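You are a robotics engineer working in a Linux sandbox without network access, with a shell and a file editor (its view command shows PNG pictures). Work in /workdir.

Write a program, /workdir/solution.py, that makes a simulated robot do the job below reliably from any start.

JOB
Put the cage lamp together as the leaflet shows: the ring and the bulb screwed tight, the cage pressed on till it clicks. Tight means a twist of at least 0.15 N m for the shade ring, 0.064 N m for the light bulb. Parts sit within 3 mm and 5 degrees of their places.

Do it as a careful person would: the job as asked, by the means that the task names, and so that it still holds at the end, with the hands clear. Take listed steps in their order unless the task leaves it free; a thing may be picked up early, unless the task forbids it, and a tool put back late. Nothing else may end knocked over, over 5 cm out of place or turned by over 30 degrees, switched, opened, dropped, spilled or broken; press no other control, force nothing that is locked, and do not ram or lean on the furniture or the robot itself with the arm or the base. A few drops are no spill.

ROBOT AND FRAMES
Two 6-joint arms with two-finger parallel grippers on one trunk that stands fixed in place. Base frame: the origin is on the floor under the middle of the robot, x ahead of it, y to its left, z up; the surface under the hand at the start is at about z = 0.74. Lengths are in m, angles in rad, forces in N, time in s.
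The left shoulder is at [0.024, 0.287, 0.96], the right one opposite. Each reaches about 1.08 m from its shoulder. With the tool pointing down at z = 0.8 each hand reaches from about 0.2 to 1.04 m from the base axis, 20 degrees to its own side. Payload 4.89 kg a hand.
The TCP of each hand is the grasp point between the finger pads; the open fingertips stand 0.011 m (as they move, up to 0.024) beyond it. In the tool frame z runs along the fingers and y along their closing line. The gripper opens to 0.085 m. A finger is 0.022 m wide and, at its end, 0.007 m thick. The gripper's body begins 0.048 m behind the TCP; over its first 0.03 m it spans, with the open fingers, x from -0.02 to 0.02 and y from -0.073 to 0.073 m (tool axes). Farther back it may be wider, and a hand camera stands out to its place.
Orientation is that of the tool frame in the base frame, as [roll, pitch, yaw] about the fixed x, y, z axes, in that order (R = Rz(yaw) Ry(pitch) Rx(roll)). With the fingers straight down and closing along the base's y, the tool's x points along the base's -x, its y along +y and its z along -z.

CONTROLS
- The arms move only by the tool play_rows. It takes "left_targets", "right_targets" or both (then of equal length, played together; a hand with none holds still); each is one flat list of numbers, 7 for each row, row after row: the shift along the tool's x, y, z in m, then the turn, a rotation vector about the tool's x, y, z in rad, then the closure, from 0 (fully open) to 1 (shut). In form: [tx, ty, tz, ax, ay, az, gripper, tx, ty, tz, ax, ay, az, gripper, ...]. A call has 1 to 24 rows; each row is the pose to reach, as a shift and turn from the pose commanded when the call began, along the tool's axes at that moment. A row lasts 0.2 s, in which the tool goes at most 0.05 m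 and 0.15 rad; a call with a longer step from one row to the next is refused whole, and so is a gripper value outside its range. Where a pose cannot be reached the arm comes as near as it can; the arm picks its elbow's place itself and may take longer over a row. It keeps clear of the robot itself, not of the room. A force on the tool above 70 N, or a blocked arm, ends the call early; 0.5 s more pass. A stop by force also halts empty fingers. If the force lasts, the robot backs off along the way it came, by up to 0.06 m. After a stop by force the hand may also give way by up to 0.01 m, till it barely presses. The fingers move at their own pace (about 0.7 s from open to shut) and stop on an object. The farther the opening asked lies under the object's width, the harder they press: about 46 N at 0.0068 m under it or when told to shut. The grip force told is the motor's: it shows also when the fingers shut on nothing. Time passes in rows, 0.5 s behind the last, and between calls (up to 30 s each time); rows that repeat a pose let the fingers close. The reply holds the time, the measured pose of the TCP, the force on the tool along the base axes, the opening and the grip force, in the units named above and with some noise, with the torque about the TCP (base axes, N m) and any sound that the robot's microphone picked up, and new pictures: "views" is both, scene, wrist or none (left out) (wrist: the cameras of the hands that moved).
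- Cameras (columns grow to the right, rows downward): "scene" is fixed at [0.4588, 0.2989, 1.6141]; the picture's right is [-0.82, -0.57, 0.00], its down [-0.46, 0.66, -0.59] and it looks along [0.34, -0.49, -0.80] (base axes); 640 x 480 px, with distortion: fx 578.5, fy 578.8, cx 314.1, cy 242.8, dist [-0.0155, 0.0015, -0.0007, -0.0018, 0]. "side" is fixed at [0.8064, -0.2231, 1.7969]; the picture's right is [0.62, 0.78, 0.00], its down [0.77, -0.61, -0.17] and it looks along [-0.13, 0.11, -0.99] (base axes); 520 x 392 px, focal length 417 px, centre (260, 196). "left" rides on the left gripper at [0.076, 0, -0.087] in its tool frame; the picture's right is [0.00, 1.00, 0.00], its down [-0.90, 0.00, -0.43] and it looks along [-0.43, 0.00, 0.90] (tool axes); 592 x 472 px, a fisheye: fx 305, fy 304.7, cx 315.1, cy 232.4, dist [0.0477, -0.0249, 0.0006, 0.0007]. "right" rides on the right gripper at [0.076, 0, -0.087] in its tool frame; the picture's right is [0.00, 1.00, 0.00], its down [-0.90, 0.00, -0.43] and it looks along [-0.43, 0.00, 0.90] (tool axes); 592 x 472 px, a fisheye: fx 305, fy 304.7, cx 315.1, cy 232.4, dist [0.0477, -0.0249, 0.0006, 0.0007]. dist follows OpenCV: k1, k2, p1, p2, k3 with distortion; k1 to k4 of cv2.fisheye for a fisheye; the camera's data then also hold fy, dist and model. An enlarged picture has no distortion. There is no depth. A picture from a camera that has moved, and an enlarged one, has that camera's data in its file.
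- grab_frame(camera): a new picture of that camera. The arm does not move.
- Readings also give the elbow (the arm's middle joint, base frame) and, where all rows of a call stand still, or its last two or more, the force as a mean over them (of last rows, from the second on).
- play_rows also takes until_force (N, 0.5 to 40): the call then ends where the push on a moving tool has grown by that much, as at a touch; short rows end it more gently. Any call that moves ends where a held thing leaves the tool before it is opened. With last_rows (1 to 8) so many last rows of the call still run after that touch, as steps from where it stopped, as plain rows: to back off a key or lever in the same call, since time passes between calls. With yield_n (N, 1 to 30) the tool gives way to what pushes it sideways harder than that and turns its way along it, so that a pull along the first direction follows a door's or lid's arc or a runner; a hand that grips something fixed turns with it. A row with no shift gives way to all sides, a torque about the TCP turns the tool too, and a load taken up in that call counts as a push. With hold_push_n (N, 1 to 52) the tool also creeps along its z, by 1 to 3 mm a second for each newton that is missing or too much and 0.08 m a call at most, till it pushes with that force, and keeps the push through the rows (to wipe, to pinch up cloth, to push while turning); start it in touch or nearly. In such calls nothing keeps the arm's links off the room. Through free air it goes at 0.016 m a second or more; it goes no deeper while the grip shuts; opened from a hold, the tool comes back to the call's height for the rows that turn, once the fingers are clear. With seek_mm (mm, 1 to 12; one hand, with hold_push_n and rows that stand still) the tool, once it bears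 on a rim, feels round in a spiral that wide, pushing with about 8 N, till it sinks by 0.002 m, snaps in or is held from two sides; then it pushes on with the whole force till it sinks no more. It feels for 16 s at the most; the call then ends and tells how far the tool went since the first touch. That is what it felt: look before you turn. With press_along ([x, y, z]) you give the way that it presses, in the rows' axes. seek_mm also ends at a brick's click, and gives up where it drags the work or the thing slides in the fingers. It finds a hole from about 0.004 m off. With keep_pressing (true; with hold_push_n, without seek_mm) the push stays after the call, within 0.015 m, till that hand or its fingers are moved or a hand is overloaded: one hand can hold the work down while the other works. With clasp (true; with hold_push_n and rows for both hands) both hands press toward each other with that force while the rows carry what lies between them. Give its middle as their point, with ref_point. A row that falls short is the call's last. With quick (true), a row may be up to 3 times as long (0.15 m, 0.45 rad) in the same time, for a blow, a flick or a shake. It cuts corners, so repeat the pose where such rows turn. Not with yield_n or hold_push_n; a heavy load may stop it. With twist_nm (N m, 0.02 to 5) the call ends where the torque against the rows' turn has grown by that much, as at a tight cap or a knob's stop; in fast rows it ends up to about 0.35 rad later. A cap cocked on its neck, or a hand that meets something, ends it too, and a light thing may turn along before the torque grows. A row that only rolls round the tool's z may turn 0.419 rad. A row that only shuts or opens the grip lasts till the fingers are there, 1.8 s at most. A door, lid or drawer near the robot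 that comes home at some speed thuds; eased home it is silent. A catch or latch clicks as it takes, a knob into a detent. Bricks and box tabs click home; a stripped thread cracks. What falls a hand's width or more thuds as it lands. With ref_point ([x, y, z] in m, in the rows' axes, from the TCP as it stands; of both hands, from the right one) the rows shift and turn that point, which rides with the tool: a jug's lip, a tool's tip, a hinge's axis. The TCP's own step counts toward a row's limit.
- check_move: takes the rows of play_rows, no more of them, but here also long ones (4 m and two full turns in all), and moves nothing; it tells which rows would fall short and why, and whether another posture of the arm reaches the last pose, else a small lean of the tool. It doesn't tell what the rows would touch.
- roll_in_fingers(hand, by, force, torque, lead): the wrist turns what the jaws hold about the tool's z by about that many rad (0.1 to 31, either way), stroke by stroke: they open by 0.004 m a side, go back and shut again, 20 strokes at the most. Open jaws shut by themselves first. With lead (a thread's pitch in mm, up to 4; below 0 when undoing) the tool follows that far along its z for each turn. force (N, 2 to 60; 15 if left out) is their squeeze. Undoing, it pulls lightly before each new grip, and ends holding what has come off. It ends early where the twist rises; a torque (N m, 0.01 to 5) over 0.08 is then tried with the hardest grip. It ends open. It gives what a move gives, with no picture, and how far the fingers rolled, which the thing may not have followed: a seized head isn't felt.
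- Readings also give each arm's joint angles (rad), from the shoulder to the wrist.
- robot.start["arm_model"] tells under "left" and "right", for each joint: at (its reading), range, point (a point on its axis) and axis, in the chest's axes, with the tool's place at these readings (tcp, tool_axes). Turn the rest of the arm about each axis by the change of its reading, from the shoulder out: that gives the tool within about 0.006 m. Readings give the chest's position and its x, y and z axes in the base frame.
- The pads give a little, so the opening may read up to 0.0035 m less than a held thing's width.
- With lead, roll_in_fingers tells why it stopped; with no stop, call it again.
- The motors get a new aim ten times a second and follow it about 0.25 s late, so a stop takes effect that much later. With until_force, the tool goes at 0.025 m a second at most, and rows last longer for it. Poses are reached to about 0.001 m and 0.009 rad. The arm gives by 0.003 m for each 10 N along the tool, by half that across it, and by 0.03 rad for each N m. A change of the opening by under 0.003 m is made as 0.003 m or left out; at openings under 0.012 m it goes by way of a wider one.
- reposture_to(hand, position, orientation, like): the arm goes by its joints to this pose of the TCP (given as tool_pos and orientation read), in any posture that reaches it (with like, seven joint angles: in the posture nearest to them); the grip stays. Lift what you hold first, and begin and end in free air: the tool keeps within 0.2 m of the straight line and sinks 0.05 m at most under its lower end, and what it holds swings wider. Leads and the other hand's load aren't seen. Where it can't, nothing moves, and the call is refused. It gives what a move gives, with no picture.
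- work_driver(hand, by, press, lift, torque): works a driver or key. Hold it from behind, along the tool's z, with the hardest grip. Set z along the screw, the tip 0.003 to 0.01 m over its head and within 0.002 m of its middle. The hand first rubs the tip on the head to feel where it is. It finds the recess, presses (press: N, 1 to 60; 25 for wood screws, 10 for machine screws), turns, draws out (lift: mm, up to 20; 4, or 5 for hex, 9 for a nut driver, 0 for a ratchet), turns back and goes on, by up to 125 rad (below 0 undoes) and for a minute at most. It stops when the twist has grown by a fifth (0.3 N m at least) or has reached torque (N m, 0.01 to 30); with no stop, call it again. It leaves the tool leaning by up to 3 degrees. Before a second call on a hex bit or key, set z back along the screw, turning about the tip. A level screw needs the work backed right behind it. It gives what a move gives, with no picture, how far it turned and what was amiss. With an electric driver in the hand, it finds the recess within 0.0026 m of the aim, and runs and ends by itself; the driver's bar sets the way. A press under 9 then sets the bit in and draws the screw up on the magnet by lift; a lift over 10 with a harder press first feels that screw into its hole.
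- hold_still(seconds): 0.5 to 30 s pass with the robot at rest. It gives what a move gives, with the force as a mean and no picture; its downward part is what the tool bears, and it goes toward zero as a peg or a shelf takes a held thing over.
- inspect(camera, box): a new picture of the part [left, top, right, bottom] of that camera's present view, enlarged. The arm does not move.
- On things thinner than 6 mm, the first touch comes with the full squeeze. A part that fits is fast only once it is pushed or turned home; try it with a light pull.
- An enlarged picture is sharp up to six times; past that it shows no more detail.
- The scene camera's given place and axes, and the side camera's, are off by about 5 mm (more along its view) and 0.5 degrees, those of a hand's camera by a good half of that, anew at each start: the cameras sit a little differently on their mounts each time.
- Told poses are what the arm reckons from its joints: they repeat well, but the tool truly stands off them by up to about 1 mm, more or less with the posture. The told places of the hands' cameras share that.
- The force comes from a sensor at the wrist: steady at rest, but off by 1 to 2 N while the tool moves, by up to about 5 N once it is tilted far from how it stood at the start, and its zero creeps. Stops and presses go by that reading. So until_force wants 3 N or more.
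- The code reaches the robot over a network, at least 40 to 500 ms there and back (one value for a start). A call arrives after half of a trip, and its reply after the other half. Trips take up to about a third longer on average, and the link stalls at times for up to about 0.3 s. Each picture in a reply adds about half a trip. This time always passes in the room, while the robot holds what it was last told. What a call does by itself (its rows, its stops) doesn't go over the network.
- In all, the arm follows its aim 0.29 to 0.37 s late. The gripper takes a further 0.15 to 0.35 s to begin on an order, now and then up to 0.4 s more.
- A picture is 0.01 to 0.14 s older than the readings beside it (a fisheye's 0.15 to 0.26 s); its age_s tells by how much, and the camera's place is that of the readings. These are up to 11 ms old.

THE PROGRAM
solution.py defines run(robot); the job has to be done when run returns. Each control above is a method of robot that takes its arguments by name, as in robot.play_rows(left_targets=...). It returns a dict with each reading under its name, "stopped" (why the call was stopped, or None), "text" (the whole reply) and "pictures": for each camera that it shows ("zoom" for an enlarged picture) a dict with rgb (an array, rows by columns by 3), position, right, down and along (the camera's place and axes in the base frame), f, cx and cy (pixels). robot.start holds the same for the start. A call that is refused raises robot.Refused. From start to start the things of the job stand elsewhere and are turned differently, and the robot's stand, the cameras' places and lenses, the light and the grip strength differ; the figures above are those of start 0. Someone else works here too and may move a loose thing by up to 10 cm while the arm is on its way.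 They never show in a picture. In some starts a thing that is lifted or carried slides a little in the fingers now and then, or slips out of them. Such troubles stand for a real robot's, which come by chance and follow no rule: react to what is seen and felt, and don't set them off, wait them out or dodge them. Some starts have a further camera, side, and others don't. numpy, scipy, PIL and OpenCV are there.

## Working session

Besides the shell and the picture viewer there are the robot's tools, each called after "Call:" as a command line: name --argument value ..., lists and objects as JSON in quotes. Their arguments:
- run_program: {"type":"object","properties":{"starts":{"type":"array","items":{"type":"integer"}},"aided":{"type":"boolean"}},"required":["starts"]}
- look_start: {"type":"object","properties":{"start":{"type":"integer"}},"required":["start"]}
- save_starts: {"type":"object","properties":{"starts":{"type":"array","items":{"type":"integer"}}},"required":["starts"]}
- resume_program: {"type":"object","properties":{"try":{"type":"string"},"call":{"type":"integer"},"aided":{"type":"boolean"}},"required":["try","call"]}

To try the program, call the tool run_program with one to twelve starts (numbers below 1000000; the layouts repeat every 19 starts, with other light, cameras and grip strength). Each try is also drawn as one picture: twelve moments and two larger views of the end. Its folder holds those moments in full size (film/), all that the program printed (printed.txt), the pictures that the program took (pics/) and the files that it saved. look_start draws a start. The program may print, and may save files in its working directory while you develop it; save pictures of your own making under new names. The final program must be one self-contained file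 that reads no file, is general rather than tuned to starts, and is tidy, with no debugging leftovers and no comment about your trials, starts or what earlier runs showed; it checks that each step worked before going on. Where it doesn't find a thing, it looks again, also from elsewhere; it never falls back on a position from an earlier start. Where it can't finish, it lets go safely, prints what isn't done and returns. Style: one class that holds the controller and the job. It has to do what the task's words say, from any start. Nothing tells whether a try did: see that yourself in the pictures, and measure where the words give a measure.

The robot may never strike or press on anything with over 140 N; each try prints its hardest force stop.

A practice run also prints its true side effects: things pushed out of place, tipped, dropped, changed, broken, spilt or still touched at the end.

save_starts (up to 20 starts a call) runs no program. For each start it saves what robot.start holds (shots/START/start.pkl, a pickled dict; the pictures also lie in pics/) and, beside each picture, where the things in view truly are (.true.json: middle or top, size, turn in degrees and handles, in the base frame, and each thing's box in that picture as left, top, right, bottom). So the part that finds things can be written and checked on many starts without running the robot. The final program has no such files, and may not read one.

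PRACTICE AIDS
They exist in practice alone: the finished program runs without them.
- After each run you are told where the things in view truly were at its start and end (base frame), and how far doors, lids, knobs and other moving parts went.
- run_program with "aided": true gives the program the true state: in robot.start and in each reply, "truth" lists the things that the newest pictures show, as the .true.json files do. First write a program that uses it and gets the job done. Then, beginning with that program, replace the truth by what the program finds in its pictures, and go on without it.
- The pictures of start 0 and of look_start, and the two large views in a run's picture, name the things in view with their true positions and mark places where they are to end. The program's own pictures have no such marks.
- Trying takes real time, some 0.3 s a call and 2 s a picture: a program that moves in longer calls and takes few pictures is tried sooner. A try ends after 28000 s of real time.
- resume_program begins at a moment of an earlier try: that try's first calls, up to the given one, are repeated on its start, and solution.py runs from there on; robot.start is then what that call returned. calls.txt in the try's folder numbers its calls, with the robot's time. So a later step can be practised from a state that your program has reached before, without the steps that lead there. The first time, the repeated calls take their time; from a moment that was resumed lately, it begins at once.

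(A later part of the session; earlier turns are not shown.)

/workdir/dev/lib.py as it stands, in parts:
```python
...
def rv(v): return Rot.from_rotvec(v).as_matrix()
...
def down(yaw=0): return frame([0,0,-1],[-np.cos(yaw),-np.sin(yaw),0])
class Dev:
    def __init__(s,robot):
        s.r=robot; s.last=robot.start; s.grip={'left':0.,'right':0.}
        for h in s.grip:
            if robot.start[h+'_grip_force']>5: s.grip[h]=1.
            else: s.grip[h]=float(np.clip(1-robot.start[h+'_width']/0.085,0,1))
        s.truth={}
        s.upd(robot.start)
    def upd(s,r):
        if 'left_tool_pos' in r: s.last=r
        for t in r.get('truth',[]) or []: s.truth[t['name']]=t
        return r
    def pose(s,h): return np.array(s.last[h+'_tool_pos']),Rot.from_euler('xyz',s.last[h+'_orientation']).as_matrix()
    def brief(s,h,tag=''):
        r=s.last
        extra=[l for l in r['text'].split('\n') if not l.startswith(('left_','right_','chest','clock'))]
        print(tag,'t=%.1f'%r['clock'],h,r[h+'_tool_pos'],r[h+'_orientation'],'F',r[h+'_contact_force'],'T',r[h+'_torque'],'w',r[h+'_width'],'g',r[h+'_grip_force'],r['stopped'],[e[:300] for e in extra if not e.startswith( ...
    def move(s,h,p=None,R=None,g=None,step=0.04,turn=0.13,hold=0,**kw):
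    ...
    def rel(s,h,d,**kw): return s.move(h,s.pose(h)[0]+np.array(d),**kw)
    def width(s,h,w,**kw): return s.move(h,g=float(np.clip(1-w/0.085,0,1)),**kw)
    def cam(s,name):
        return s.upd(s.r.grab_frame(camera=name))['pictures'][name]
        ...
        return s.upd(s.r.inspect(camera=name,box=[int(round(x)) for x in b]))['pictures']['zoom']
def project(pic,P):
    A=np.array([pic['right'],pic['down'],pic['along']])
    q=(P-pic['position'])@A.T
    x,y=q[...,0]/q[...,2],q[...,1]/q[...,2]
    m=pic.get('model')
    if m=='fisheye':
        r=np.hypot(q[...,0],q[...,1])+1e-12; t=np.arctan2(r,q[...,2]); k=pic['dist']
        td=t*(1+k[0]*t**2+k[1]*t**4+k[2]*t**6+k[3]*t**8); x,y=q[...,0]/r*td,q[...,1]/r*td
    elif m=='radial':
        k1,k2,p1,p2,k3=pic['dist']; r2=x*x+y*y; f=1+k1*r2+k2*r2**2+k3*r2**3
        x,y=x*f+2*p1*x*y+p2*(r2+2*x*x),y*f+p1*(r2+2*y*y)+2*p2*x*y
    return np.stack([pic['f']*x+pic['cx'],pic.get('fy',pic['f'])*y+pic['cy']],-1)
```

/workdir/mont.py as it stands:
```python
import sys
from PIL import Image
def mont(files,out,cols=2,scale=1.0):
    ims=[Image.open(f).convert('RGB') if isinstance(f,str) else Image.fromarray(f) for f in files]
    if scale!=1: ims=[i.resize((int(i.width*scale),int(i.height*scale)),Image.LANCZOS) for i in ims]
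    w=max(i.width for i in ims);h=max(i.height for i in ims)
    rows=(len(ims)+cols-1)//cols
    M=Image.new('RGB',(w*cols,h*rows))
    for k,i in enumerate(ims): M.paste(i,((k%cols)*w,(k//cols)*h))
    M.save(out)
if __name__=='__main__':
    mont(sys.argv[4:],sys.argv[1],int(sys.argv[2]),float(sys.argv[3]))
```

Call:
run_program --starts '[1]' --aided true

```text
start 1: the program ran to its end; ended at 39 s after 27 calls; force stops 0; side effects: cl shade is still touched; picture: runs/004_start1/film.png
truly, at the start (base frame, m): lamp base middle [0.78, -0.041, 0.781], turned 42.0 degrees; brass sleeve middle [0.709, 0.251, 0.761], turned -86.0 degrees; enamel shade middle [0.837, 0.274, 0.764], turned -178.0 degrees; shade ring middle [0.727, -0.309, 0.755], turned -55.0 degrees; light bulb middle [0.799, -0.288, 0.786], turned 6.0 degrees; wire cage middle [0.883, -0.257, 0.776], turned -79.0 degrees; shade board middle [0.799, 0.257, 0.743], turned -86.0 degrees; bulb board middle [0.799, -0.288, 0.752], turned -84.0 degrees
truly, at the end (base frame, m): lamp base middle [0.78, -0.042, 0.781], turned 42.0 degrees; brass sleeve middle [0.781, -0.042, 0.779], turned -85.0 degrees; enamel shade middle [0.78, -0.038, 0.854], turned -169.0 degrees; shade ring middle [0.727, -0.309, 0.755], turned -55.0 degrees; light bulb middle [0.799, -0.288, 0.786], turned 6.0 degrees; wire cage middle [0.883, -0.257, 0.776], turned -79.0 degrees; bulb board middle [0.799, -0.288, 0.752], turned -84.0 degrees; shade board middle [0.799, 0.257, 0.743], turned -86.0 degrees; lamp leaflet middle [1.08, 0.018, 0.873], turned -87.0 degrees
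]
 t=6.9 left [0.7809, 0.0015, 0.8016] [3.142, -0.002, -3.14] F [-0.4, 0.0, 2.7] T [-0.02, -0.04, 0.01] w 0.0 g 39.0 None []
   TRUE lamp base [0.78, -0.042, 0.781] 42.0 0
at sleeve t=13.0 left [0.708, 0.2517, 0.7722] [-3.141, 0.002, -3.14] F [0.1, -0.2, 0.5] T [0.04, 0.02, 0.0] w 0.0725 g 0.1 None ["left joints allow a turn about the tool's z of: [2.967, -2.967]"]
grip t=15.3 left [0.7081, 0.2518, 0.7723] [-3.141, 0.002, -3.14] F [0.1, -0.6, 0.3] T [0.1, 0.02, 0.0] w 0.0488 g 49.7 None ["left joints allow a turn about the tool's z of: [2.967, -2.967]"]
   TRUE brass sleeve [0.711, 0.251, 0.859] -86.0 0
over t=19.6 left [0.7791, -0.0426, 0.8599] [-3.141, 0.002, -3.14] F [0.2, 0.2, -0.2] T [-0.03, 0.04, 0.0] w 0.0488 g 49.8 None ["left joints allow a turn about the tool's z of: [3.316, -2.618]"]
   TRUE brass sleeve [0.78, -0.043, 0.848] -86.0 0
down t=24.3 left [0.7797, -0.0419, 0.7899] [-3.141, 0.002, 3.142] F [0.3, 0.0, 2.0] T [0.04, 0.08, 0.02] w 0.0488 g 49.7 stopped in row 20 (left hand): the force on the tool changed by as much as was asked; the commanded pose now lies on the row's line, as far along as the tool got ["left joints allow a turn about the tool's z of: [3.316, -2.618]", "stopped in row 20 (left hand): the force on the tool changed by as much as was asked; the commanded pose now lies on the row's line, as far along as the tool got"]
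   TRUE brass sleeve [0.781, -0.042, 0.779] -85.0 0
   TRUE lamp base [0.78, -0.042, 0.781] 42.0 0
   TRUE brass sleeve [0.781, -0.042, 0.779] -85.0 0
   TRUE lamp base [0.78, -0.042, 0.781] 42.0 0
at shade t=32.2 left [0.7613, 0.2743, 0.7846] [-3.13, 0.0, 1.567] F [-2.8, -0.5, 1.4] T [0.12, 0.02, -0.01] w 0.0256 g 1.2 None ["left joints allow a turn about the tool's z of: [1.396, -4.538]"]
grip t=33.5 left [0.761, 0.2738, 0.792] [3.135, 0.003, 1.567] F [-6.7, 0.3, 15.9] T [0.06, -0.2, 0.02] w 0.0024 g 45.4 None ["left joints allow a turn about the tool's z of: [1.396, -4.538]"]
   TRUE enamel shade [0.837, 0.278, 0.765] -169.0 2
lift t=35.5 left [0.7626, 0.274, 0.8776] [-3.133, 0.0, 1.567] F [-0.2, -0.1, -1.7] T [0.0, 0.06, -0.01] w 0.0016 g 44.5 None ["left joints allow a turn about the tool's z of: [1.396, -4.538]"]
   TRUE enamel shade [0.838, 0.278, 0.847] -169.0 1
over t=38.6 left [0.7043, -0.0424, 0.8844] [-3.133, 0.0, 1.567] F [0.3, 0.2, -1.1] T [-0.03, 0.13, 0.0] w 0.0016 g 44.0 None ["left joints allow a turn about the tool's z of: [1.92, -4.189]"]
   TRUE enamel shade [0.78, -0.038, 0.854] -169.0 1
```

```bash
cd /workdir; P=$(ls -d runs/* | tail -1); cut -c1-260 $P/printed.txt | sed 's/\["[a-z]* joints allow.*//' | head -14; ls $P/pics | grep png | tr '\n' ' '; tail -3 $P/calls.txt
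```

```text
beside t=4.1 left [0.7809, 0.0092, 0.8007] [3.14, -0.004, -3.139] F [0.0, -0.2, 0.3] T [0.03, 0.01, 0.02] w 0.0 g 39.5 None 
push t=5.8 left [0.7812, 0.0011, 0.8018] [-3.14, -0.002, 3.141] F [-0.3, -0.2, 2.4] T [-0.03, -0.04, 0.0] w 0.0 g 39.4 stopped in row 6 (left hand): the force on the tool changed by as much as was asked; the commanded pose now lies on the row's line, as far al
 t=6.9 left [0.7809, 0.0015, 0.8016] [3.142, -0.002, -3.14] F [-0.4, 0.0, 2.7] T [-0.02, -0.04, 0.01] w 0.0 g 39.0 None []
   TRUE lamp base [0.78, -0.042, 0.781] 42.0 0
at sleeve t=13.0 left [0.708, 0.2517, 0.7722] [-3.141, 0.002, -3.14] F [0.1, -0.2, 0.5] T [0.04, 0.02, 0.0] w 0.0725 g 0.1 None 
grip t=15.3 left [0.7081, 0.2518, 0.7723] [-3.141, 0.002, -3.14] F [0.1, -0.6, 0.3] T [0.1, 0.02, 0.0] w 0.0488 g 49.7 None 
   TRUE brass sleeve [0.711, 0.251, 0.859] -86.0 0
over t=19.6 left [0.7791, -0.0426, 0.8599] [-3.141, 0.002, -3.14] F [0.2, 0.2, -0.2] T [-0.03, 0.04, 0.0] w 0.0488 g 49.8 None 
   TRUE brass sleeve [0.78, -0.043, 0.848] -86.0 0
down t=24.3 left [0.7797, -0.0419, 0.7899] [-3.141, 0.002, 3.142] F [0.3, 0.0, 2.0] T [0.04, 0.08, 0.02] w 0.0488 g 49.7 stopped in row 20 (left hand): the force on the tool changed by as much as was asked; the commanded pose now lies on the row's line, as far
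   TRUE brass sleeve [0.781, -0.042, 0.779] -85.0 0
   TRUE lamp base [0.78, -0.042, 0.781] 42.0 0
   TRUE brass sleeve [0.781, -0.042, 0.779] -85.0 0
   TRUE lamp base [0.78, -0.042, 0.781] 42.0 0
000_left.png 000_right.png 000_scene.png 000_side.png 008_side.png 012_left.png 015_side.png 016_left.png 017_side.png 020_side.png 023_side.png 027_left.png 027_scene.png 028_side.png 030_side.png 031_left.png 031_scene.png 032_side.png 25 35.6 s grab_frame
26 38.6 s play_rows
27 38.8 s grab_frame
```

```bash
cd /workdir; P=$(ls -d runs/* | tail -1); python3 mont.py v/a.png 2 1 $P/pics/{012_left,016_left,027_left,031_left}.png
cat > last.sh <<'EOF'
#!/bin/bash
P=$(ls -d runs/* | tail -1); echo $P; sed 's/\["[a-z]* joints allow[^"]*"/[/; s/the commanded pose now lies on the row.s line, as far along as the tool got//g' $P/printed.txt | cut -c1-${1:-330}
EOF
chmod +x last.sh
python3 - <<'EOF'
import re
s=open('/workdir/dev/lib.py').read()
s=s.replace("""r['stopped'],[e[:300] for e in extra if not e.startswith('truth')])""","""[e[:400].replace("the commanded pose now lies on the row's line, as far along as the tool got",'') for e in extra if not e.startswith('truth') and 'joints allow' not in e])""")
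s=s.replace("    def brief(s,h,tag=''):","""    def brief(s,h,tag=''):""")
s=s.replace("def project(pic,P):","""    def tr(s,*ns,cam='side'):
        s.cam(cam)
        for n in ns: print('   TRUE',n,s.truth[n]['centre'],s.truth[n]['yaw'],s.truth[n]['tilt'])
    def C(s,n): return np.array(s.truth[n]['centre'])
def project(pic,P):""")
open('/workdir/dev/lib.py','w').write(s)
EOF
cat > solution.py <<'EOF'
import sys,os
sys.path.insert(0,'/workdir/dev')
from lib import *
def run(robot):
    d=Dev(robot); C=d.C; tr=d.tr
    b=C('lamp base'); h='left'
    d.move(h,[b[0],b[1],0.9],down(),g=0.2); d.move(h,[b[0],b[1],0.815],hold=1); d.move(h,g=1); d.brief(h,'grip')
    d.upd(robot.hold_still(seconds=0.5)); d.brief(h)
    for k in range(3):
        d.rel(h,[0,0.002,0],hold=2); d.brief(h,'side')
    tr('lamp base')
    for k in range(3):
        d.move(h,R=down(0.05*(k+1)),hold=2); d.brief(h,'turn')
    tr('lamp base')
    for k in range(3):
        d.rel(h,[0,0,0.003],hold=2); d.brief(h,'up')
    tr('lamp base')
    d.rel(h,[0,0,-0.009],hold=2); d.brief(h,'down')
    d.move(h,g=0)
    d.rel(h,[0,0,0.1])
EOF
```

```text
(no output)
```

View /workdir/v/a.png

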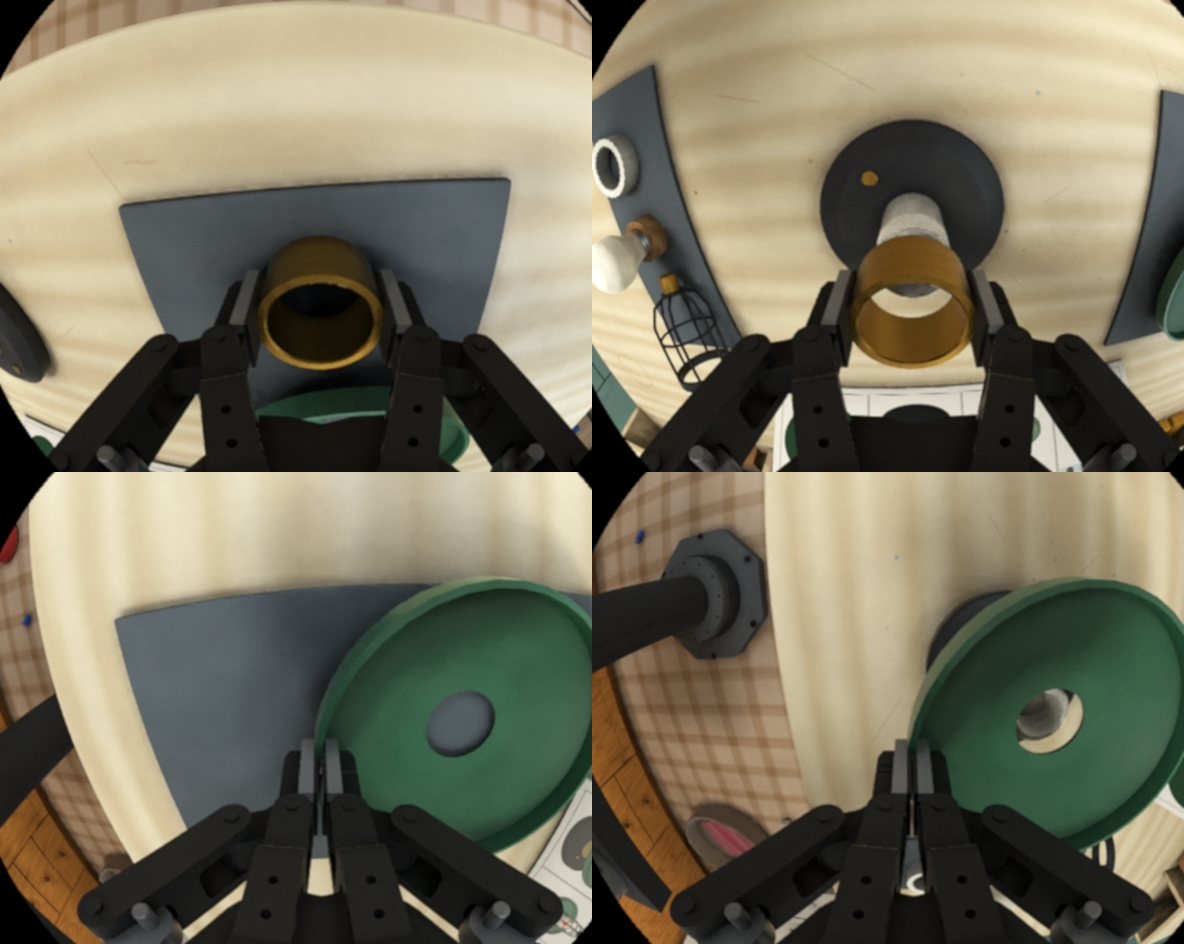

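Call:
run_program --starts '[1]' --aided true

```text
start 1: the program ran to its end; ended at 26 s after 19 calls; force stops 0; side effects: none; picture: runs/005_start1/film.png
truly, at the start (base frame, m): lamp base middle [0.78, -0.041, 0.781], turned 42.0 degrees; brass sleeve middle [0.709, 0.251, 0.761], turned -86.0 degrees; enamel shade middle [0.837, 0.274, 0.764], turned -178.0 degrees; shade ring middle [0.727, -0.309, 0.755], turned -55.0 degrees; light bulb middle [0.799, -0.288, 0.786], turned 6.0 degrees; wire cage middle [0.883, -0.257, 0.776], turned -79.0 degrees; shade board middle [0.799, 0.257, 0.743], turned -86.0 degrees; bulb board middle [0.799, -0.288, 0.752], turned -84.0 degrees
truly, at the end (base frame, m): lamp base middle [0.779, -0.035, 0.781], turned 51.0 degrees; brass sleeve middle [0.709, 0.251, 0.761], turned -86.0 degrees; enamel shade middle [0.837, 0.274, 0.764], turned -178.0 degrees; shade ring middle [0.727, -0.309, 0.755], turned -55.0 degrees; light bulb middle [0.799, -0.288, 0.786], turned 6.0 degrees; wire cage middle [0.883, -0.257, 0.776], turned -79.0 degrees; bulb board middle [0.799, -0.288, 0.752], turned -84.0 degrees; lamp leaflet middle [1.08, 0.018, 0.873], turned -87.0 degrees; shade board middle [0.799, 0.257, 0.743], turned -86.0 degrees
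grip t=8.4 left [0.7798, -0.0405, 0.8142] [-3.14, 0.002, 3.14] F [-0.2, 0.7, 1.9] T [0.35, 0.04, 0.03] w 0.0389 g 50.2 []
 t=9.4 left [0.7798, -0.0406, 0.8141] [-3.14, 0.002, 3.14] F [0.3, -0.4, -0.3] T [0.31, -0.19, -0.06] w 0.0389 g 50.9 []
side t=10.8 left [0.7797, -0.0393, 0.8141] [-3.141, 0.002, 3.142] F [-1.5, -2.2, 1.9] T [-0.05, -0.03, -0.03] w 0.0389 g 50.5 []
side t=12.2 left [0.7795, -0.0374, 0.8139] [-3.141, 0.002, 3.142] F [-1.4, -3.7, 0.9] T [0.21, -0.06, 0.01] w 0.0389 g 50.4 []
side t=13.5 left [0.7792, -0.0347, 0.8141] [-3.141, 0.0, 3.142] F [-0.6, -3.0, 0.2] T [0.09, -0.15, -0.06] w 0.0389 g 50.2 []
   TRUE lamp base [0.779, -0.035, 0.781] 42.0 0
turn t=15.0 left [0.7796, -0.0337, 0.8137] [-3.141, 0.0, -3.096] F [0.3, -1.6, 0.1] T [0.22, -0.1, -0.07] w 0.0389 g 50.5 []
turn t=16.4 left [0.7794, -0.0345, 0.8139] [-3.141, 0.0, -3.04] F [-0.1, 1.9, -0.2] T [0.16, -0.03, -0.01] w 0.0389 g 50.4 []
turn t=17.7 left [0.7792, -0.0347, 0.8139] [3.141, 0.0, -2.992] F [-0.9, -1.6, 0.4] T [0.01, -0.06, -0.05] w 0.0389 g 51.0 []
   TRUE lamp base [0.779, -0.035, 0.781] 51.0 0
up t=19.2 left [0.7793, -0.0349, 0.8146] [3.14, 0.0, -2.988] F [-0.2, -0.3, -4.5] T [0.04, -0.04, 0.0] w 0.0389 g 50.9 []
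up t=20.6 left [0.7794, -0.0348, 0.8176] [3.14, 0.0, -2.988] F [-0.4, -0.1, -6.9] T [0.01, -0.06, 0.0] w 0.0389 g 50.6 []
up t=21.9 left [0.7797, -0.0347, 0.8225] [3.14, 0.0, -2.988] F [0.1, -0.3, -6.5] T [0.04, 0.0, 0.01] w 0.0389 g 50.8 []
   TRUE lamp base [0.779, -0.035, 0.79] 51.0 0
down t=23.4 left [0.7797, -0.0346, 0.814] [3.14, 0.0, -2.988] F [0.2, 0.3, -5.3] T [0.0, 0.03, 0.01] w 0.0389 g 50.5 []
```

```bash
cd /workdir; cat > solution.py <<'EOF'
import sys,os
sys.path.insert(0,'/workdir/dev')
from lib import *
def run(robot):
    d=Dev(robot); C=d.C; tr=d.tr
    b=C('lamp base'); h='left'
    d.move(h,[b[0],b[1],0.9],down(),g=0.2); d.move(h,[b[0],b[1],0.815],hold=1); d.move(h,g=1)
    d.rel(h,[0,0,0.01]); d.move(h,[0.72,-0.02,0.824]); d.move(h,[0.72,-0.02,0.81],step=0.004,until_force=6); d.brief(h,'set')
    d.move(h,g=0.15); d.rel(h,[0,0,0.06]); tr('lamp base')
    b=C('lamp base')
    s=C('brass sleeve')
    d.move(h,[s[0],s[1],0.86],down(),g=0.15); d.move(h,[s[0],s[1],0.772],hold=1)
    d.move(h,g=1)
    d.move(h,[s[0],s[1],0.87])
    d.move(h,[b[0],b[1],0.86],hold=2); tr('brass sleeve')
    e=b-C('brass sleeve'); e[2]=-0.08
    d.rel(h,[e[0],e[1],-0.01]);d.rel(h,[0,0,-0.07],step=0.004,until_force=5); d.brief(h,'down')
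    d.width(h,0.07); d.rel(h,[0,0,0.09]); tr('brass sleeve','lamp base')
    s=C('enamel shade')
    R=down(-np.pi/2)
    d.move(h,[s[0]-0.076,s[1],0.88],R,g=0.7); d.move(h,[s[0]-0.076,s[1],0.795],hold=1); d.brief(h,'at shade')
    d.move(h,g=1,hold=1); d.brief(h,'grip'); tr('enamel shade')
    d.move(h,[s[0]-0.076,s[1],0.885],hold=2); d.brief(h,'lift'); tr('enamel shade')
    d.move(h,[b[0]-0.076,b[1],0.88],hold=2); d.brief(h,'over'); tr('enamel shade')
    e=C('lamp base')-C('enamel shade'); d.rel(h,[e[0],e[1],-0.003],hold=2,views='wrist'); tr('enamel shade')
    d.rel(h,[0,0,-0.04],step=0.003,until_force=4); d.brief(h,'down'); tr('enamel shade','lamp base')
    d.width(h,0.025); d.rel(h,[0,0,0.08]); tr('enamel shade','lamp base')
    d.move(h,[0.6,0.3,1.0],down())
    h='right'; s=C('shade ring'); b=C('lamp base')
    d.move(h,[s[0],s[1],0.86],down(),g=0.15); d.move(h,[s[0],s[1],0.773],hold=1); d.brief(h,'at ring')
    d.move(h,g=1); d.brief(h,'grip')
    d.move(h,[s[0],s[1],0.89])
    d.move(h,[b[0],b[1],0.865],hold=2); tr('shade ring')
    e=b-C('shade ring'); d.rel(h,[e[0],e[1],-0.005],hold=2,views='wrist'); tr('shade ring')
    d.rel(h,[0,0,-0.04],step=0.003,until_force=4); d.brief(h,'down'); tr('shade ring','lamp base')
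    for k in range(4):
        r=d.upd(robot.roll_in_fingers(hand=h,by=6.28,lead=2.5,force=15,torque=0.06)); d.brief(h,'roll'); tr('shade ring','lamp base','enamel shade')
EOF
```

```text
(no output)
```

Call:
run_program --starts '[1]' --aided true

```text
start 1: the program ran to its end; ended at 174 s after 54 calls; force stops 0; side effects: none; picture: runs/006_start1/film.png
truly, at the start (base frame, m): lamp base middle [0.78, -0.041, 0.781], turned 42.0 degrees; brass sleeve middle [0.709, 0.251, 0.761], turned -86.0 degrees; enamel shade middle [0.837, 0.274, 0.764], turned -178.0 degrees; shade ring middle [0.727, -0.309, 0.755], turned -55.0 degrees; light bulb middle [0.799, -0.288, 0.786], turned 6.0 degrees; wire cage middle [0.883, -0.257, 0.776], turned -79.0 degrees; shade board middle [0.799, 0.257, 0.743], turned -86.0 degrees; bulb board middle [0.799, -0.288, 0.752], turned -84.0 degrees
truly, at the end (base frame, m): lamp base middle [0.719, -0.02, 0.781], turned 41.0 degrees; enamel shade middle [0.719, -0.021, 0.812], turned -179.0 degrees; shade ring middle [0.719, -0.02, 0.806], turned -59.0 degrees; light bulb middle [0.799, -0.288, 0.786], turned 6.0 degrees; wire cage middle [0.883, -0.257, 0.776], turned -79.0 degrees; bulb board middle [0.799, -0.288, 0.752], turned -84.0 degrees; shade board middle [0.799, 0.257, 0.743], turned -86.0 degrees; lamp leaflet middle [1.08, 0.018, 0.873], turned -87.0 degrees
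w 0.0036 g 46.6 []
   TRUE enamel shade [0.719, -0.02, 0.848] -177.0 1
   TRUE enamel shade [0.72, -0.021, 0.845] -177.0 1
down t=47.5 left [0.6435, -0.0226, 0.8427] [3.141, 0.001, 1.569] F [0.0, -0.5, -0.5] T [0.05, 0.06, 0.01] w 0.0036 g 47.1 ['stopped in row 14 (left hand): the force on the tool changed by as much as was asked; ']
   TRUE enamel shade [0.72, -0.021, 0.813] -177.0 0
   TRUE lamp base [0.719, -0.021, 0.781] 42.0 0
   TRUE enamel shade [0.72, -0.021, 0.812] -177.0 0
   TRUE lamp base [0.719, -0.021, 0.781] 42.0 0
at ring t=57.2 right [0.7272, -0.3091, 0.7726] [-3.141, 0.0, -3.14] F [0.2, 0.1, 0.6] T [-0.01, 0.02, 0.01] w 0.0725 g 0.0 []
grip t=59.4 right [0.7273, -0.3091, 0.7728] [-3.141, 0.002, -3.14] F [0.0, -0.2, 0.8] T [0.02, 0.0, 0.02] w 0.0532 g 50.3 []
   TRUE shade ring [0.719, -0.023, 0.848] -55.0 0
   TRUE shade ring [0.72, -0.02, 0.843] -55.0 0
down t=68.1 right [0.7194, -0.0194, 0.833] [-3.141, 0.0, -3.14] F [0.8, 0.3, 0.5] T [-0.02, 0.11, 0.01] w 0.0532 g 50.1 ['stopped in row 12 (right hand): the force on the tool changed by as much as was asked; ']
   TRUE shade ring [0.719, -0.02, 0.815] -56.0 0
   TRUE lamp base [0.719, -0.02, 0.781] 42.0 0
roll t=98.4 right [0.7192, -0.0194, 0.8302] [3.136, 0.002, 3.138] F [0.2, 0.7, 0.3] T [-0.09, 0.03, 0.0] w 0.066 g 0.1 ['fingers rolled: 6.283', 'strokes: 4']
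   TRUE shade ring [0.719, -0.02, 0.812] -56.0 0
   TRUE lamp base [0.719, -0.02, 0.781] 42.0 0
   TRUE enamel shade [0.72, -0.021, 0.812] -177.0 0
roll t=129.4 right [0.7193, -0.0197, 0.8277] [3.128, -0.007, -3.135] F [0.5, 0.1, -0.2] T [-0.02, 0.08, 0.0] w 0.066 g 0.0 ['fingers rolled: 6.283', 'strokes: 4']
   TRUE shade ring [0.719, -0.02, 0.809] -55.0 0
   TRUE lamp base [0.719, -0.02, 0.781] 42.0 0
   TRUE enamel shade [0.72, -0.021, 0.812] -177.0 0
roll t=161.2 right [0.7199, -0.0196, 0.8264] [3.124, -0.005, -3.135] F [0.8, 0.8, -1.0] T [-0.12, 0.11, 0.01] w 0.066 g 0.0 ['fingers rolled: 6.283', 'strokes: 4']
   TRUE shade ring [0.719, -0.021, 0.806] -56.0 0
   TRUE lamp base [0.719, -0.021, 0.781] 42.0 0
   TRUE enamel shade [0.719, -0.021, 0.812] -177.0 0
roll t=173.9 right [0.7198, -0.0194, 0.8267] [3.124, -0.005, 3.107] F [0.4, 0.4, -0.1] T [-0.05, 0.05, 0.01] w 0.066 g 0.0 ['fingers rolled: 0.0', 'strokes: 2', 'stopped: the twist at the wrist rose to the torque asked for']
   TRUE shade ring [0.719, -0.02, 0.806] -59.0 0
   TRUE lamp base [0.719, -0.02, 0.781] 41.0 0
   TRUE enamel shade [0.719, -0.021, 0.812] -179.0 0
```

```bash
cd /workdir; ./last.sh 500 | head -32
```

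```text
runs/006_start1
set t=12.3 left [0.7196, -0.0205, 0.8139] [-3.14, 0.002, 3.142] F [-0.2, 0.1, -4.6] T [0.0, -0.05, 0.0] w 0.0389 g 50.9 ['stopped in row 4 (left hand): the force on the tool changed by as much as was asked; ']
   TRUE lamp base [0.719, -0.021, 0.781] 42.0 0
   TRUE brass sleeve [0.718, -0.042, 0.849] -140.0 0
down t=27.7 left [0.7201, -0.0, 0.8459] [3.138, 0.0, -3.14] F [0.3, -1.0, 0.9] T [0.14, 0.01, 0.01] w 0.0067 g 50.6 ['stopped in row 3 (left hand): the force on the tool changed by as much as was asked; ']
   TRUE brass sleeve [0.719, -0.021, 0.779] -140.0 0
   TRUE lamp base [0.719, -0.021, 0.781] 42.0 0
at shade t=35.9 left [0.7613, 0.2744, 0.7946] [-3.14, 0.005, 1.567] F [-0.3, 0.0, 0.3] T [0.0, -0.05, 0.0] w 0.0256 g 0.1 []
grip t=37.6 left [0.7614, 0.2743, 0.7945] [-3.14, 0.005, 1.565] F [0.1, -0.8, 0.7] T [0.01, -0.04, -0.05] w 0.0036 g 46.9 []
   TRUE enamel shade [0.838, 0.275, 0.764] -178.0 0
lift t=39.5 left [0.7611, 0.2738, 0.8854] [-3.138, 0.005, 1.567] F [-0.1, -0.2, -1.6] T [0.01, 0.08, -0.02] w 0.0036 g 46.4 []
   TRUE enamel shade [0.837, 0.275, 0.854] -177.0 1
over t=42.4 left [0.6431, -0.0213, 0.8794] [-3.138, 0.0, 1.567] F [0.2, 0.1, -0.9] T [-0.01, 0.11, -0.01] w 0.0036 g 46.6 []
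   TRUE enamel shade [0.719, -0.02, 0.848] -177.0 1
   TRUE enamel shade [0.72, -0.021, 0.845] -177.0 1
down t=47.5 left [0.6435, -0.0226, 0.8427] [3.141, 0.001, 1.569] F [0.0, -0.5, -0.5] T [0.05, 0.06, 0.01] w 0.0036 g 47.1 ['stopped in row 14 (left hand): the force on the tool changed by as much as was asked; ']
   TRUE enamel shade [0.72, -0.021, 0.813] -177.0 0
   TRUE lamp base [0.719, -0.021, 0.781] 42.0 0
   TRUE enamel shade [0.72, -0.021, 0.812] -177.0 0
   TRUE lamp base [0.719, -0.021, 0.781] 42.0 0
at ring t=57.2 right [0.7272, -0.3091, 0.7726] [-3.141, 0.0, -3.14] F [0.2, 0.1, 0.6] T [-0.01, 0.02, 0.01] w 0.0725 g 0.0 []
grip t=59.4 right [0.7273, -0.3091, 0.7728] [-3.141, 0.002, -3.14] F [0.0, -0.2, 0.8] T [0.02, 0.0, 0.02] w 0.0532 g 50.3 []
   TRUE shade ring [0.719, -0.023, 0.848] -55.0 0
   TRUE shade ring [0.72, -0.02, 0.843] -55.0 0
down t=68.1 right [0.7194, -0.0194, 0.833] [-3.141, 0.0, -3.14] F [0.8, 0.3, 0.5] T [-0.02, 0.11, 0.01] w 0.0532 g 50.1 ['stopped in row 12 (right hand): the force on the tool changed by as much as was asked; ']
   TRUE shade ring [0.719, -0.02, 0.815] -56.0 0
   TRUE lamp base [0.719, -0.02, 0.781] 42.0 0
roll t=98.4 right [0.7192, -0.0194, 0.8302] [3.136, 0.002, 3.138] F [0.2, 0.7, 0.3] T [-0.09, 0.03, 0.0] w 0.066 g 0.1 ['fingers rolled: 6.283', 'strokes: 4']
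   TRUE shade ring [0.719, -0.02, 0.812] -56.0 0
   TRUE lamp base [0.719, -0.02, 0.781] 42.0 0
   TRUE enamel shade [0.72, -0.021, 0.812] -177.0 0
roll t=129.4 right [0.7193, -0.0197, 0.8277] [3.128, -0.007, -3.135] F [0.5, 0.1, -0.2] T [-0.02, 0.08, 0.0] w 0.066 g 0.0 ['fingers rolled: 6.283', 'strokes: 4']
```

```bash
cd /workdir; cat > solution.py <<'EOF'
import sys,os
sys.path.insert(0,'/workdir/dev')
from lib import *
def run(robot):
    d=Dev(robot); C=d.C; tr=d.tr
    h='right'; tr('lamp base','shade ring'); b=C('lamp base')
    d.move(h,[b[0],b[1],0.825],down(0.8),hold=2); d.move(h,g=1,hold=2); d.brief(h,'grip')
    for k in range(14):
        p,R=d.pose(h)
        d.move(h,R=R@rv([0,0,0.04]),hold=3); d.brief(h,'turn')
        if k%3==2: tr('shade ring','lamp base')
    d.move(h,hold=5,hold_push_n=15); d.brief(h,'press')
    for k in range(14):
        p,R=d.pose(h)
        d.move(h,R=R@rv([0,0,0.04]),hold=3,hold_push_n=15); d.brief(h,'turn')
        if k%3==2: tr('shade ring','lamp base')
    d.width(h,0.07); d.rel(h,[0,0,0.08]); tr('shade ring','lamp base')
EOF
python3 - <<'EOF'
s=open('/workdir/dev/lib.py').read()
s=s.replace("        s.last=r","        s.last=r").replace("s.r=robot; s.last=robot.start; s.grip={'left':0.,'right':0.}","s.r=robot; s.last=robot.start if 'left_tool_pos' in robot.start else robot.hold_still(seconds=0.5); s.grip={'left':0.,'right':0.}")
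s=s.replace("if robot.start[h+'_grip_force']>5","if s.last[h+'_grip_force']>5").replace("1-robot.start[h+'_width']","1-s.last[h+'_width']")
open('/workdir/dev/lib.py','w').write(s)
EOF
```

```text
(no output)
```

Call:
resume_program --try "006_start1" --call 54 --aided true

```text
start 1: the program ran to its end; ended at 228 s after 43 calls; force stops 0; side effects: none; picture: runs/007_start1/film.png
truly, at the start (base frame, m): lamp base middle [0.78, -0.041, 0.781], turned 42.0 degrees; brass sleeve middle [0.709, 0.251, 0.761], turned -86.0 degrees; enamel shade middle [0.837, 0.274, 0.764], turned -178.0 degrees; shade ring middle [0.727, -0.309, 0.755], turned -55.0 degrees; light bulb middle [0.799, -0.288, 0.786], turned 6.0 degrees; wire cage middle [0.883, -0.257, 0.776], turned -79.0 degrees; shade board middle [0.799, 0.257, 0.743], turned -86.0 degrees; bulb board middle [0.799, -0.288, 0.752], turned -84.0 degrees
truly, at the end (base frame, m): lamp base middle [0.719, -0.02, 0.781], turned 11.0 degrees; brass sleeve middle [0.719, -0.02, 0.779], turned -174.0 degrees; enamel shade middle [0.719, -0.021, 0.812], turned 146.0 degrees; shade ring middle [0.719, -0.02, 0.806], turned -102.0 degrees; light bulb middle [0.799, -0.288, 0.786], turned 6.0 degrees; wire cage middle [0.883, -0.257, 0.776], turned -79.0 degrees; bulb board middle [0.799, -0.288, 0.752], turned -84.0 degrees; shade board middle [0.799, 0.257, 0.743], turned -86.0 degrees; lamp leaflet middle [1.08, 0.018, 0.873], turned -87.0 degrees
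] [3.14, -0.004, -2.899] F [1.7, -2.0, -0.6] T [0.16, 0.01, -0.01] w 0.0528 g 48.5 []
press t=202.9 right [0.7186, -0.0203, 0.8252] [-3.141, -0.002, -2.901] F [-3.9, -2.9, 15.5] T [-0.34, -0.01, 0.01] w 0.0528 g 48.7 []
turn t=204.5 right [0.7188, -0.0202, 0.825] [-3.138, 0.001, -2.918] F [-2.7, -1.9, 14.3] T [-0.14, 0.18, 0.48] w 0.0528 g 48.6 []
turn t=206.0 right [0.7192, -0.0199, 0.8248] [-3.137, 0.0, -2.955] F [-2.7, -2.3, 14.9] T [-0.19, 0.12, 0.67] w 0.0532 g 48.9 []
turn t=207.6 right [0.7196, -0.0197, 0.8245] [-3.137, 0.0, -2.993] F [-1.8, -2.0, 14.4] T [-0.14, 0.2, 0.75] w 0.0532 g 50.0 []
   TRUE shade ring [0.719, -0.021, 0.806] -91.0 0
   TRUE lamp base [0.719, -0.021, 0.781] 20.0 0
turn t=209.3 right [0.7197, -0.0195, 0.8244] [-3.135, 0.005, -3.031] F [0.2, -1.8, 14.6] T [0.09, 0.16, 0.73] w 0.0532 g 49.9 []
turn t=210.8 right [0.7196, -0.0194, 0.8241] [-3.14, 0.003, -3.072] F [-0.4, -1.2, 15.0] T [-0.05, 0.09, 0.81] w 0.0536 g 50.0 []
turn t=212.4 right [0.7194, -0.0192, 0.8238] [3.141, 0.007, -3.112] F [-0.9, -0.7, 15.3] T [-0.19, 0.26, 0.77] w 0.0536 g 50.1 []
   TRUE shade ring [0.719, -0.021, 0.806] -96.0 0
   TRUE lamp base [0.719, -0.021, 0.781] 16.0 0
turn t=214.1 right [0.7198, -0.0194, 0.8236] [3.138, 0.006, 3.135] F [1.2, -1.0, 14.5] T [-0.32, 0.15, 0.86] w 0.0536 g 51.3 []
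turn t=215.6 right [0.7195, -0.0189, 0.8233] [3.14, 0.005, 3.091] F [-2.2, -0.3, 15.1] T [-0.01, 0.06, 0.72] w 0.0536 g 50.4 []
turn t=217.2 right [0.7199, -0.0194, 0.8229] [3.138, 0.004, 3.054] F [0.4, -1.3, 14.8] T [-0.14, 0.12, 0.76] w 0.0536 g 50.9 []
   TRUE shade ring [0.719, -0.02, 0.806] -101.0 0
   TRUE lamp base [0.719, -0.02, 0.781] 12.0 0
turn t=218.8 right [0.7201, -0.0195, 0.8225] [3.138, 0.005, 3.011] F [0.8, -1.5, 16.2] T [-0.05, 0.18, 0.76] w 0.054 g 50.7 []
turn t=220.4 right [0.7199, -0.0194, 0.8219] [3.138, 0.009, 2.967] F [1.2, -1.5, 16.2] T [0.02, 0.19, 0.69] w 0.054 g 50.9 []
turn t=221.9 right [0.7201, -0.0196, 0.8212] [3.136, 0.007, 2.924] F [0.0, -1.3, 14.9] T [-0.05, 0.07, 0.58] w 0.054 g 51.2 []
   TRUE shade ring [0.719, -0.02, 0.806] -102.0 0
   TRUE lamp base [0.719, -0.02, 0.781] 11.0 0
turn t=223.6 right [0.7197, -0.0195, 0.8207] [3.138, 0.009, 2.878] F [0.8, -0.7, 16.1] T [-0.1, 0.11, 0.5] w 0.054 g 51.1 []
turn t=225.2 right [0.7195, -0.0195, 0.8202] [3.136, 0.005, 2.836] F [0.1, -0.9, 14.9] T [-0.05, 0.04, 0.38] w 0.0536 g 50.8 []
   TRUE shade ring [0.719, -0.02, 0.806] -102.0 0
   TRUE lamp base [0.719, -0.02, 0.781] 11.0 0
```

```bash
cd /workdir; ./last.sh 300 | head -30
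```

```text
runs/007_start1
   TRUE lamp base [0.719, -0.02, 0.781] 41.0 0
   TRUE shade ring [0.719, -0.02, 0.806] -59.0 0
grip t=178.7 right [0.7187, -0.0195, 0.8256] [3.138, 0.002, -2.337] F [0.0, -0.3, 2.4] T [-0.1, -0.06, 0.02] w 0.0536 g 50.4 []
turn t=180.3 right [0.7187, -0.0195, 0.8256] [3.138, 0.002, -2.374] F [1.4, -0.4, 2.7] T [0.17, 0.29, 0.07] w 0.0536 g 50.4 []
turn t=181.8 right [0.7187, -0.0195, 0.8256] [3.138, 0.003, -2.412] F [0.9, 0.5, 1.5] T [0.03, 0.13, 0.15] w 0.0536 g 50.2 []
turn t=183.4 right [0.7187, -0.0195, 0.8256] [3.136, 0.004, -2.447] F [0.3, -0.3, 2.6] T [0.0, 0.0, 0.29] w 0.0532 g 49.5 []
   TRUE shade ring [0.719, -0.02, 0.806] -65.0 0
   TRUE lamp base [0.719, -0.02, 0.781] 41.0 0
turn t=185.0 right [0.7187, -0.0193, 0.8256] [3.138, -0.003, -2.489] F [0.8, 0.9, 3.1] T [-0.17, 0.0, 0.4] w 0.0532 g 49.4 []
turn t=186.6 right [0.7186, -0.0194, 0.8255] [3.138, -0.005, -2.525] F [0.9, -0.7, 2.8] T [0.14, 0.27, 0.31] w 0.0532 g 49.4 []
turn t=188.1 right [0.7188, -0.0195, 0.8255] [3.138, -0.004, -2.574] F [2.1, 1.2, -0.6] T [0.15, 0.28, -0.07] w 0.0532 g 48.8 []
   TRUE shade ring [0.719, -0.021, 0.806] -70.0 0
   TRUE lamp base [0.719, -0.021, 0.781] 37.0 0
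turn t=189.8 right [0.7189, -0.0196, 0.8255] [3.138, -0.004, -2.62] F [-0.1, 0.4, 0.9] T [-0.52, -0.01, 0.07] w 0.0532 g 48.7 []
turn t=191.4 right [0.719, -0.0198, 0.8255] [3.138, -0.004, -2.658] F [-0.2, 1.0, 0.0] T [-0.47, 0.01, 0.07] w 0.0532 g 48.5 []
turn t=192.9 right [0.719, -0.0199, 0.8255] [3.138, -0.003, -2.697] F [2.1, 2.1, -0.1] T [-0.01, 0.27, -0.03] w 0.0532 g 48.8 []
   TRUE shade ring [0.719, -0.021, 0.806] -77.0 0
   TRUE lamp base [0.719, -0.021, 0.781] 31.0 0
turn t=194.6 right [0.7192, -0.0201, 0.8254] [3.138, -0.004, -2.739] F [2.1, 1.1, -0.5] T [0.04, 0.21, 0.02] w 0.0532 g 49.1 []
turn t=196.2 right [0.7192, -0.0202, 0.8253] [3.14, -0.004, -2.777] F [1.9, -0.4, 0.2] T [0.4, 0.24, -0.01] w 0.0532 g 48.8 []
turn t=197.7 right [0.7193, -0.0205, 0.8253] [3.138, -0.003, -2.817] F [1.3, 1.3, -0.7] T [-0.16, 0.13, 0.09] w 0.0532 g 48.1 []
   TRUE shade ring [0.719, -0.022, 0.806] -83.0 0
   TRUE lamp base [0.719, -0.022, 0.781] 24.0 0
turn t=199.4 right [0.7185, -0.0202, 0.8253] [3.14, -0.003, -2.859] F [1.2, -2.2, 0.5] T [0.13, 0.09, 0.0] w 0.0528 g 49.0 []
turn t=201.0 right [0.7186, -0.0203, 0.8253] [3.14, -0.004, -2.899] F [1.7, -2.0, -0.6] T [0.16, 0.01, -0.01] w 0.0528 g 48.5 []
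press t=202.9 right [0.7186, -0.0203, 0.8252] [-3.141, -0.002, -2.901] F [-3.9, -2.9, 15.5] T [-0.34, -0.01, 0.01] w 0.0528 g 48.7 []
turn t=204.5 right [0.7188, -0.0202, 0.825] [-3.138, 0.001, -2.918] F [-2.7, -1.9, 14.3] T [-0.14, 0.18, 0.48] w 0.0528 g 48.6 []
turn t=206.0 right [0.7192, -0.0199, 0.8248] [-3.137, 0.0, -2.955] F [-2.7, -2.3, 14.9] T [-0.19, 0.12, 0.67] w 0.0532 g 48.9 []
turn t=207.6 right [0.7196, -0.0197, 0.8245] [-3.137, 0.0, -2.993] F [-1.8, -2.0, 14.4] T [-0.14, 0.2, 0.75] w 0.0532 g 50.0 []
```

```bash
cd /workdir; cat > solution.py <<'EOF'
import sys,os
sys.path.insert(0,'/workdir/dev')
from lib import *
def run(robot):
    d=Dev(robot); C=d.C; tr=d.tr
    h='right'; tr('lamp base','light bulb'); b=C('lamp base'); s=C('light bulb')
    d.move(h,[s[0],s[1],0.9],down(),g=0.15); d.move(h,[s[0],s[1],0.809],hold=1); d.move(h,g=1,hold=2,views='wrist'); d.brief(h,'grip')
    d.rel(h,[0,0,0.11],hold=2); d.brief(h,'lift'); 
    d.move(h,[b[0],b[1],0.9],down(2.6),hold=2); tr('light bulb')
    e=b-C('light bulb'); d.rel(h,[e[0],e[1],-0.005],hold=2,views='wrist'); tr('light bulb')
    d.rel(h,[0,0,-0.05],step=0.003,until_force=4); d.brief(h,'down'); tr('light bulb','lamp base')
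    for k in range(5):
        p,R=d.pose(h)
        rows=[]
        for i in range(1,6): rows+=[0,0,0,0,0,0.2*i,1]
        d.upd(robot.play_rows(right_targets=rows,hold_push_n=6,twist_nm=0.08)); d.brief(h,'turn'); tr('light bulb')
    d.width(h,0.065); d.brief(h,'open'); tr('light bulb')
    for k in range(5):
        r=d.upd(robot.roll_in_fingers(hand=h,by=3.14,lead=3.6,force=15,torque=0.05)); d.brief(h,'roll'); tr('light bulb','lamp base')
        if 'rose' in r['text']: break
EOF
```

```text
(no output)
```

Call:
resume_program --try "007_start1" --call 97 --aided true

```text
start 1: the program ran to its end; ended at 362 s after 33 calls; force stops 0; side effects: none; picture: runs/008_start1/film.png
truly, at the start (base frame, m): lamp base middle [0.78, -0.041, 0.781], turned 42.0 degrees; brass sleeve middle [0.709, 0.251, 0.761], turned -86.0 degrees; enamel shade middle [0.837, 0.274, 0.764], turned -178.0 degrees; shade ring middle [0.727, -0.309, 0.755], turned -55.0 degrees; light bulb middle [0.799, -0.288, 0.786], turned 6.0 degrees; wire cage middle [0.883, -0.257, 0.776], turned -79.0 degrees; shade board middle [0.799, 0.257, 0.743], turned -86.0 degrees; bulb board middle [0.799, -0.288, 0.752], turned -84.0 degrees
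truly, at the end (base frame, m): lamp base middle [0.719, -0.02, 0.781], turned 11.0 degrees; brass sleeve middle [0.719, -0.02, 0.779], turned -174.0 degrees; enamel shade middle [0.719, -0.021, 0.812], turned 147.0 degrees; shade ring middle [0.719, -0.02, 0.806], turned -102.0 degrees; light bulb middle [0.719, -0.02, 0.838], turned 171.0 degrees; wire cage middle [0.883, -0.257, 0.776], turned -79.0 degrees; bulb board middle [0.799, -0.288, 0.752], turned -84.0 degrees; shade board middle [0.799, 0.257, 0.743], turned -86.0 degrees; lamp leaflet middle [1.08, 0.018, 0.873], turned -87.0 degrees
bulb [0.719, -0.02, 0.849] 155.0 0
   TRUE lamp base [0.719, -0.02, 0.781] 11.0 0
turn t=247.6 right [0.7189, -0.0186, 0.8724] [-3.136, 0.002, -1.539] F [1.5, -2.5, 5.4] T [0.16, -0.03, 0.02] w 0.0456 g 49.3 []
   TRUE light bulb [0.719, -0.02, 0.848] 98.0 0
turn t=249.6 right [0.7194, -0.0191, 0.8717] [-3.136, 0.004, -2.54] F [4.5, -2.9, 5.1] T [-0.13, 0.0, 0.02] w 0.0456 g 49.4 []
   TRUE light bulb [0.719, -0.02, 0.848] 41.0 0
turn t=251.5 right [0.7191, -0.019, 0.8712] [-3.138, 0.005, 2.744] F [4.5, -3.2, 5.8] T [0.05, 0.18, 0.01] w 0.0456 g 50.2 []
   TRUE light bulb [0.719, -0.02, 0.847] -16.0 0
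turn t=253.4 right [0.7188, -0.019, 0.8707] [-3.138, 0.005, 1.747] F [3.7, -4.4, 4.5] T [-0.08, 0.22, 0.03] w 0.0456 g 50.1 []
   TRUE light bulb [0.719, -0.02, 0.847] -73.0 0
turn t=255.3 right [0.7188, -0.019, 0.8699] [-3.14, 0.003, 0.744] F [1.1, -3.9, 4.9] T [0.06, 0.34, 0.01] w 0.0456 g 49.5 []
   TRUE light bulb [0.719, -0.02, 0.846] -131.0 0
open t=257.2 right [0.7189, -0.0192, 0.8699] [-3.138, 0.002, 0.744] F [0.6, 0.3, 0.1] T [-0.06, 0.1, -0.01] w 0.0648 g 0.0 []
   TRUE light bulb [0.719, -0.02, 0.846] -131.0 0
roll t=286.4 right [0.7191, -0.0186, 0.8689] [-3.14, 0.0, -2.401] F [1.4, 0.0, -0.9] T [0.0, 0.19, 0.0] w 0.0668 g 0.0 ['fingers rolled: 3.142', 'strokes: 3']
   TRUE light bulb [0.719, -0.02, 0.844] 49.0 0
   TRUE lamp base [0.719, -0.02, 0.781] 11.0 0
roll t=306.3 right [0.7191, -0.0189, 0.8677] [-3.14, -0.003, -2.395] F [0.6, 0.0, -0.4] T [-0.01, 0.09, 0.01] w 0.0668 g 0.1 ['fingers rolled: 3.142', 'strokes: 3']
   TRUE light bulb [0.719, -0.02, 0.842] -130.0 0
   TRUE lamp base [0.719, -0.02, 0.781] 11.0 0
roll t=326.2 right [0.7191, -0.0188, 0.8664] [-3.134, -0.004, -2.396] F [1.1, 0.1, -0.3] T [-0.02, 0.15, 0.01] w 0.0668 g 0.1 ['fingers rolled: 3.142', 'strokes: 3']
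   TRUE light bulb [0.719, -0.02, 0.841] 50.0 0
   TRUE lamp base [0.719, -0.02, 0.781] 11.0 0
roll t=345.9 right [0.7189, -0.0188, 0.8649] [-3.128, -0.007, -2.391] F [1.0, -0.3, -0.2] T [0.02, 0.14, 0.0] w 0.0668 g 0.0 ['fingers rolled: 3.142', 'strokes: 3']
   TRUE light bulb [0.719, -0.02, 0.839] -129.0 0
   TRUE lamp base [0.719, -0.02, 0.781] 11.0 0
roll t=362.0 right [0.7187, -0.0189, 0.8649] [-3.128, -0.014, -2.586] F [0.9, -0.2, -0.4] T [0.02, 0.13, 0.0] w 0.0665 g 0.1 ['fingers rolled: 0.681', 'strokes: 2', 'stopped: the twist at the wrist rose to the torque asked for']
   TRUE light bulb [0.719, -0.02, 0.838] 171.0 0
   TRUE lamp base [0.719, -0.02, 0.781] 11.0 0
```

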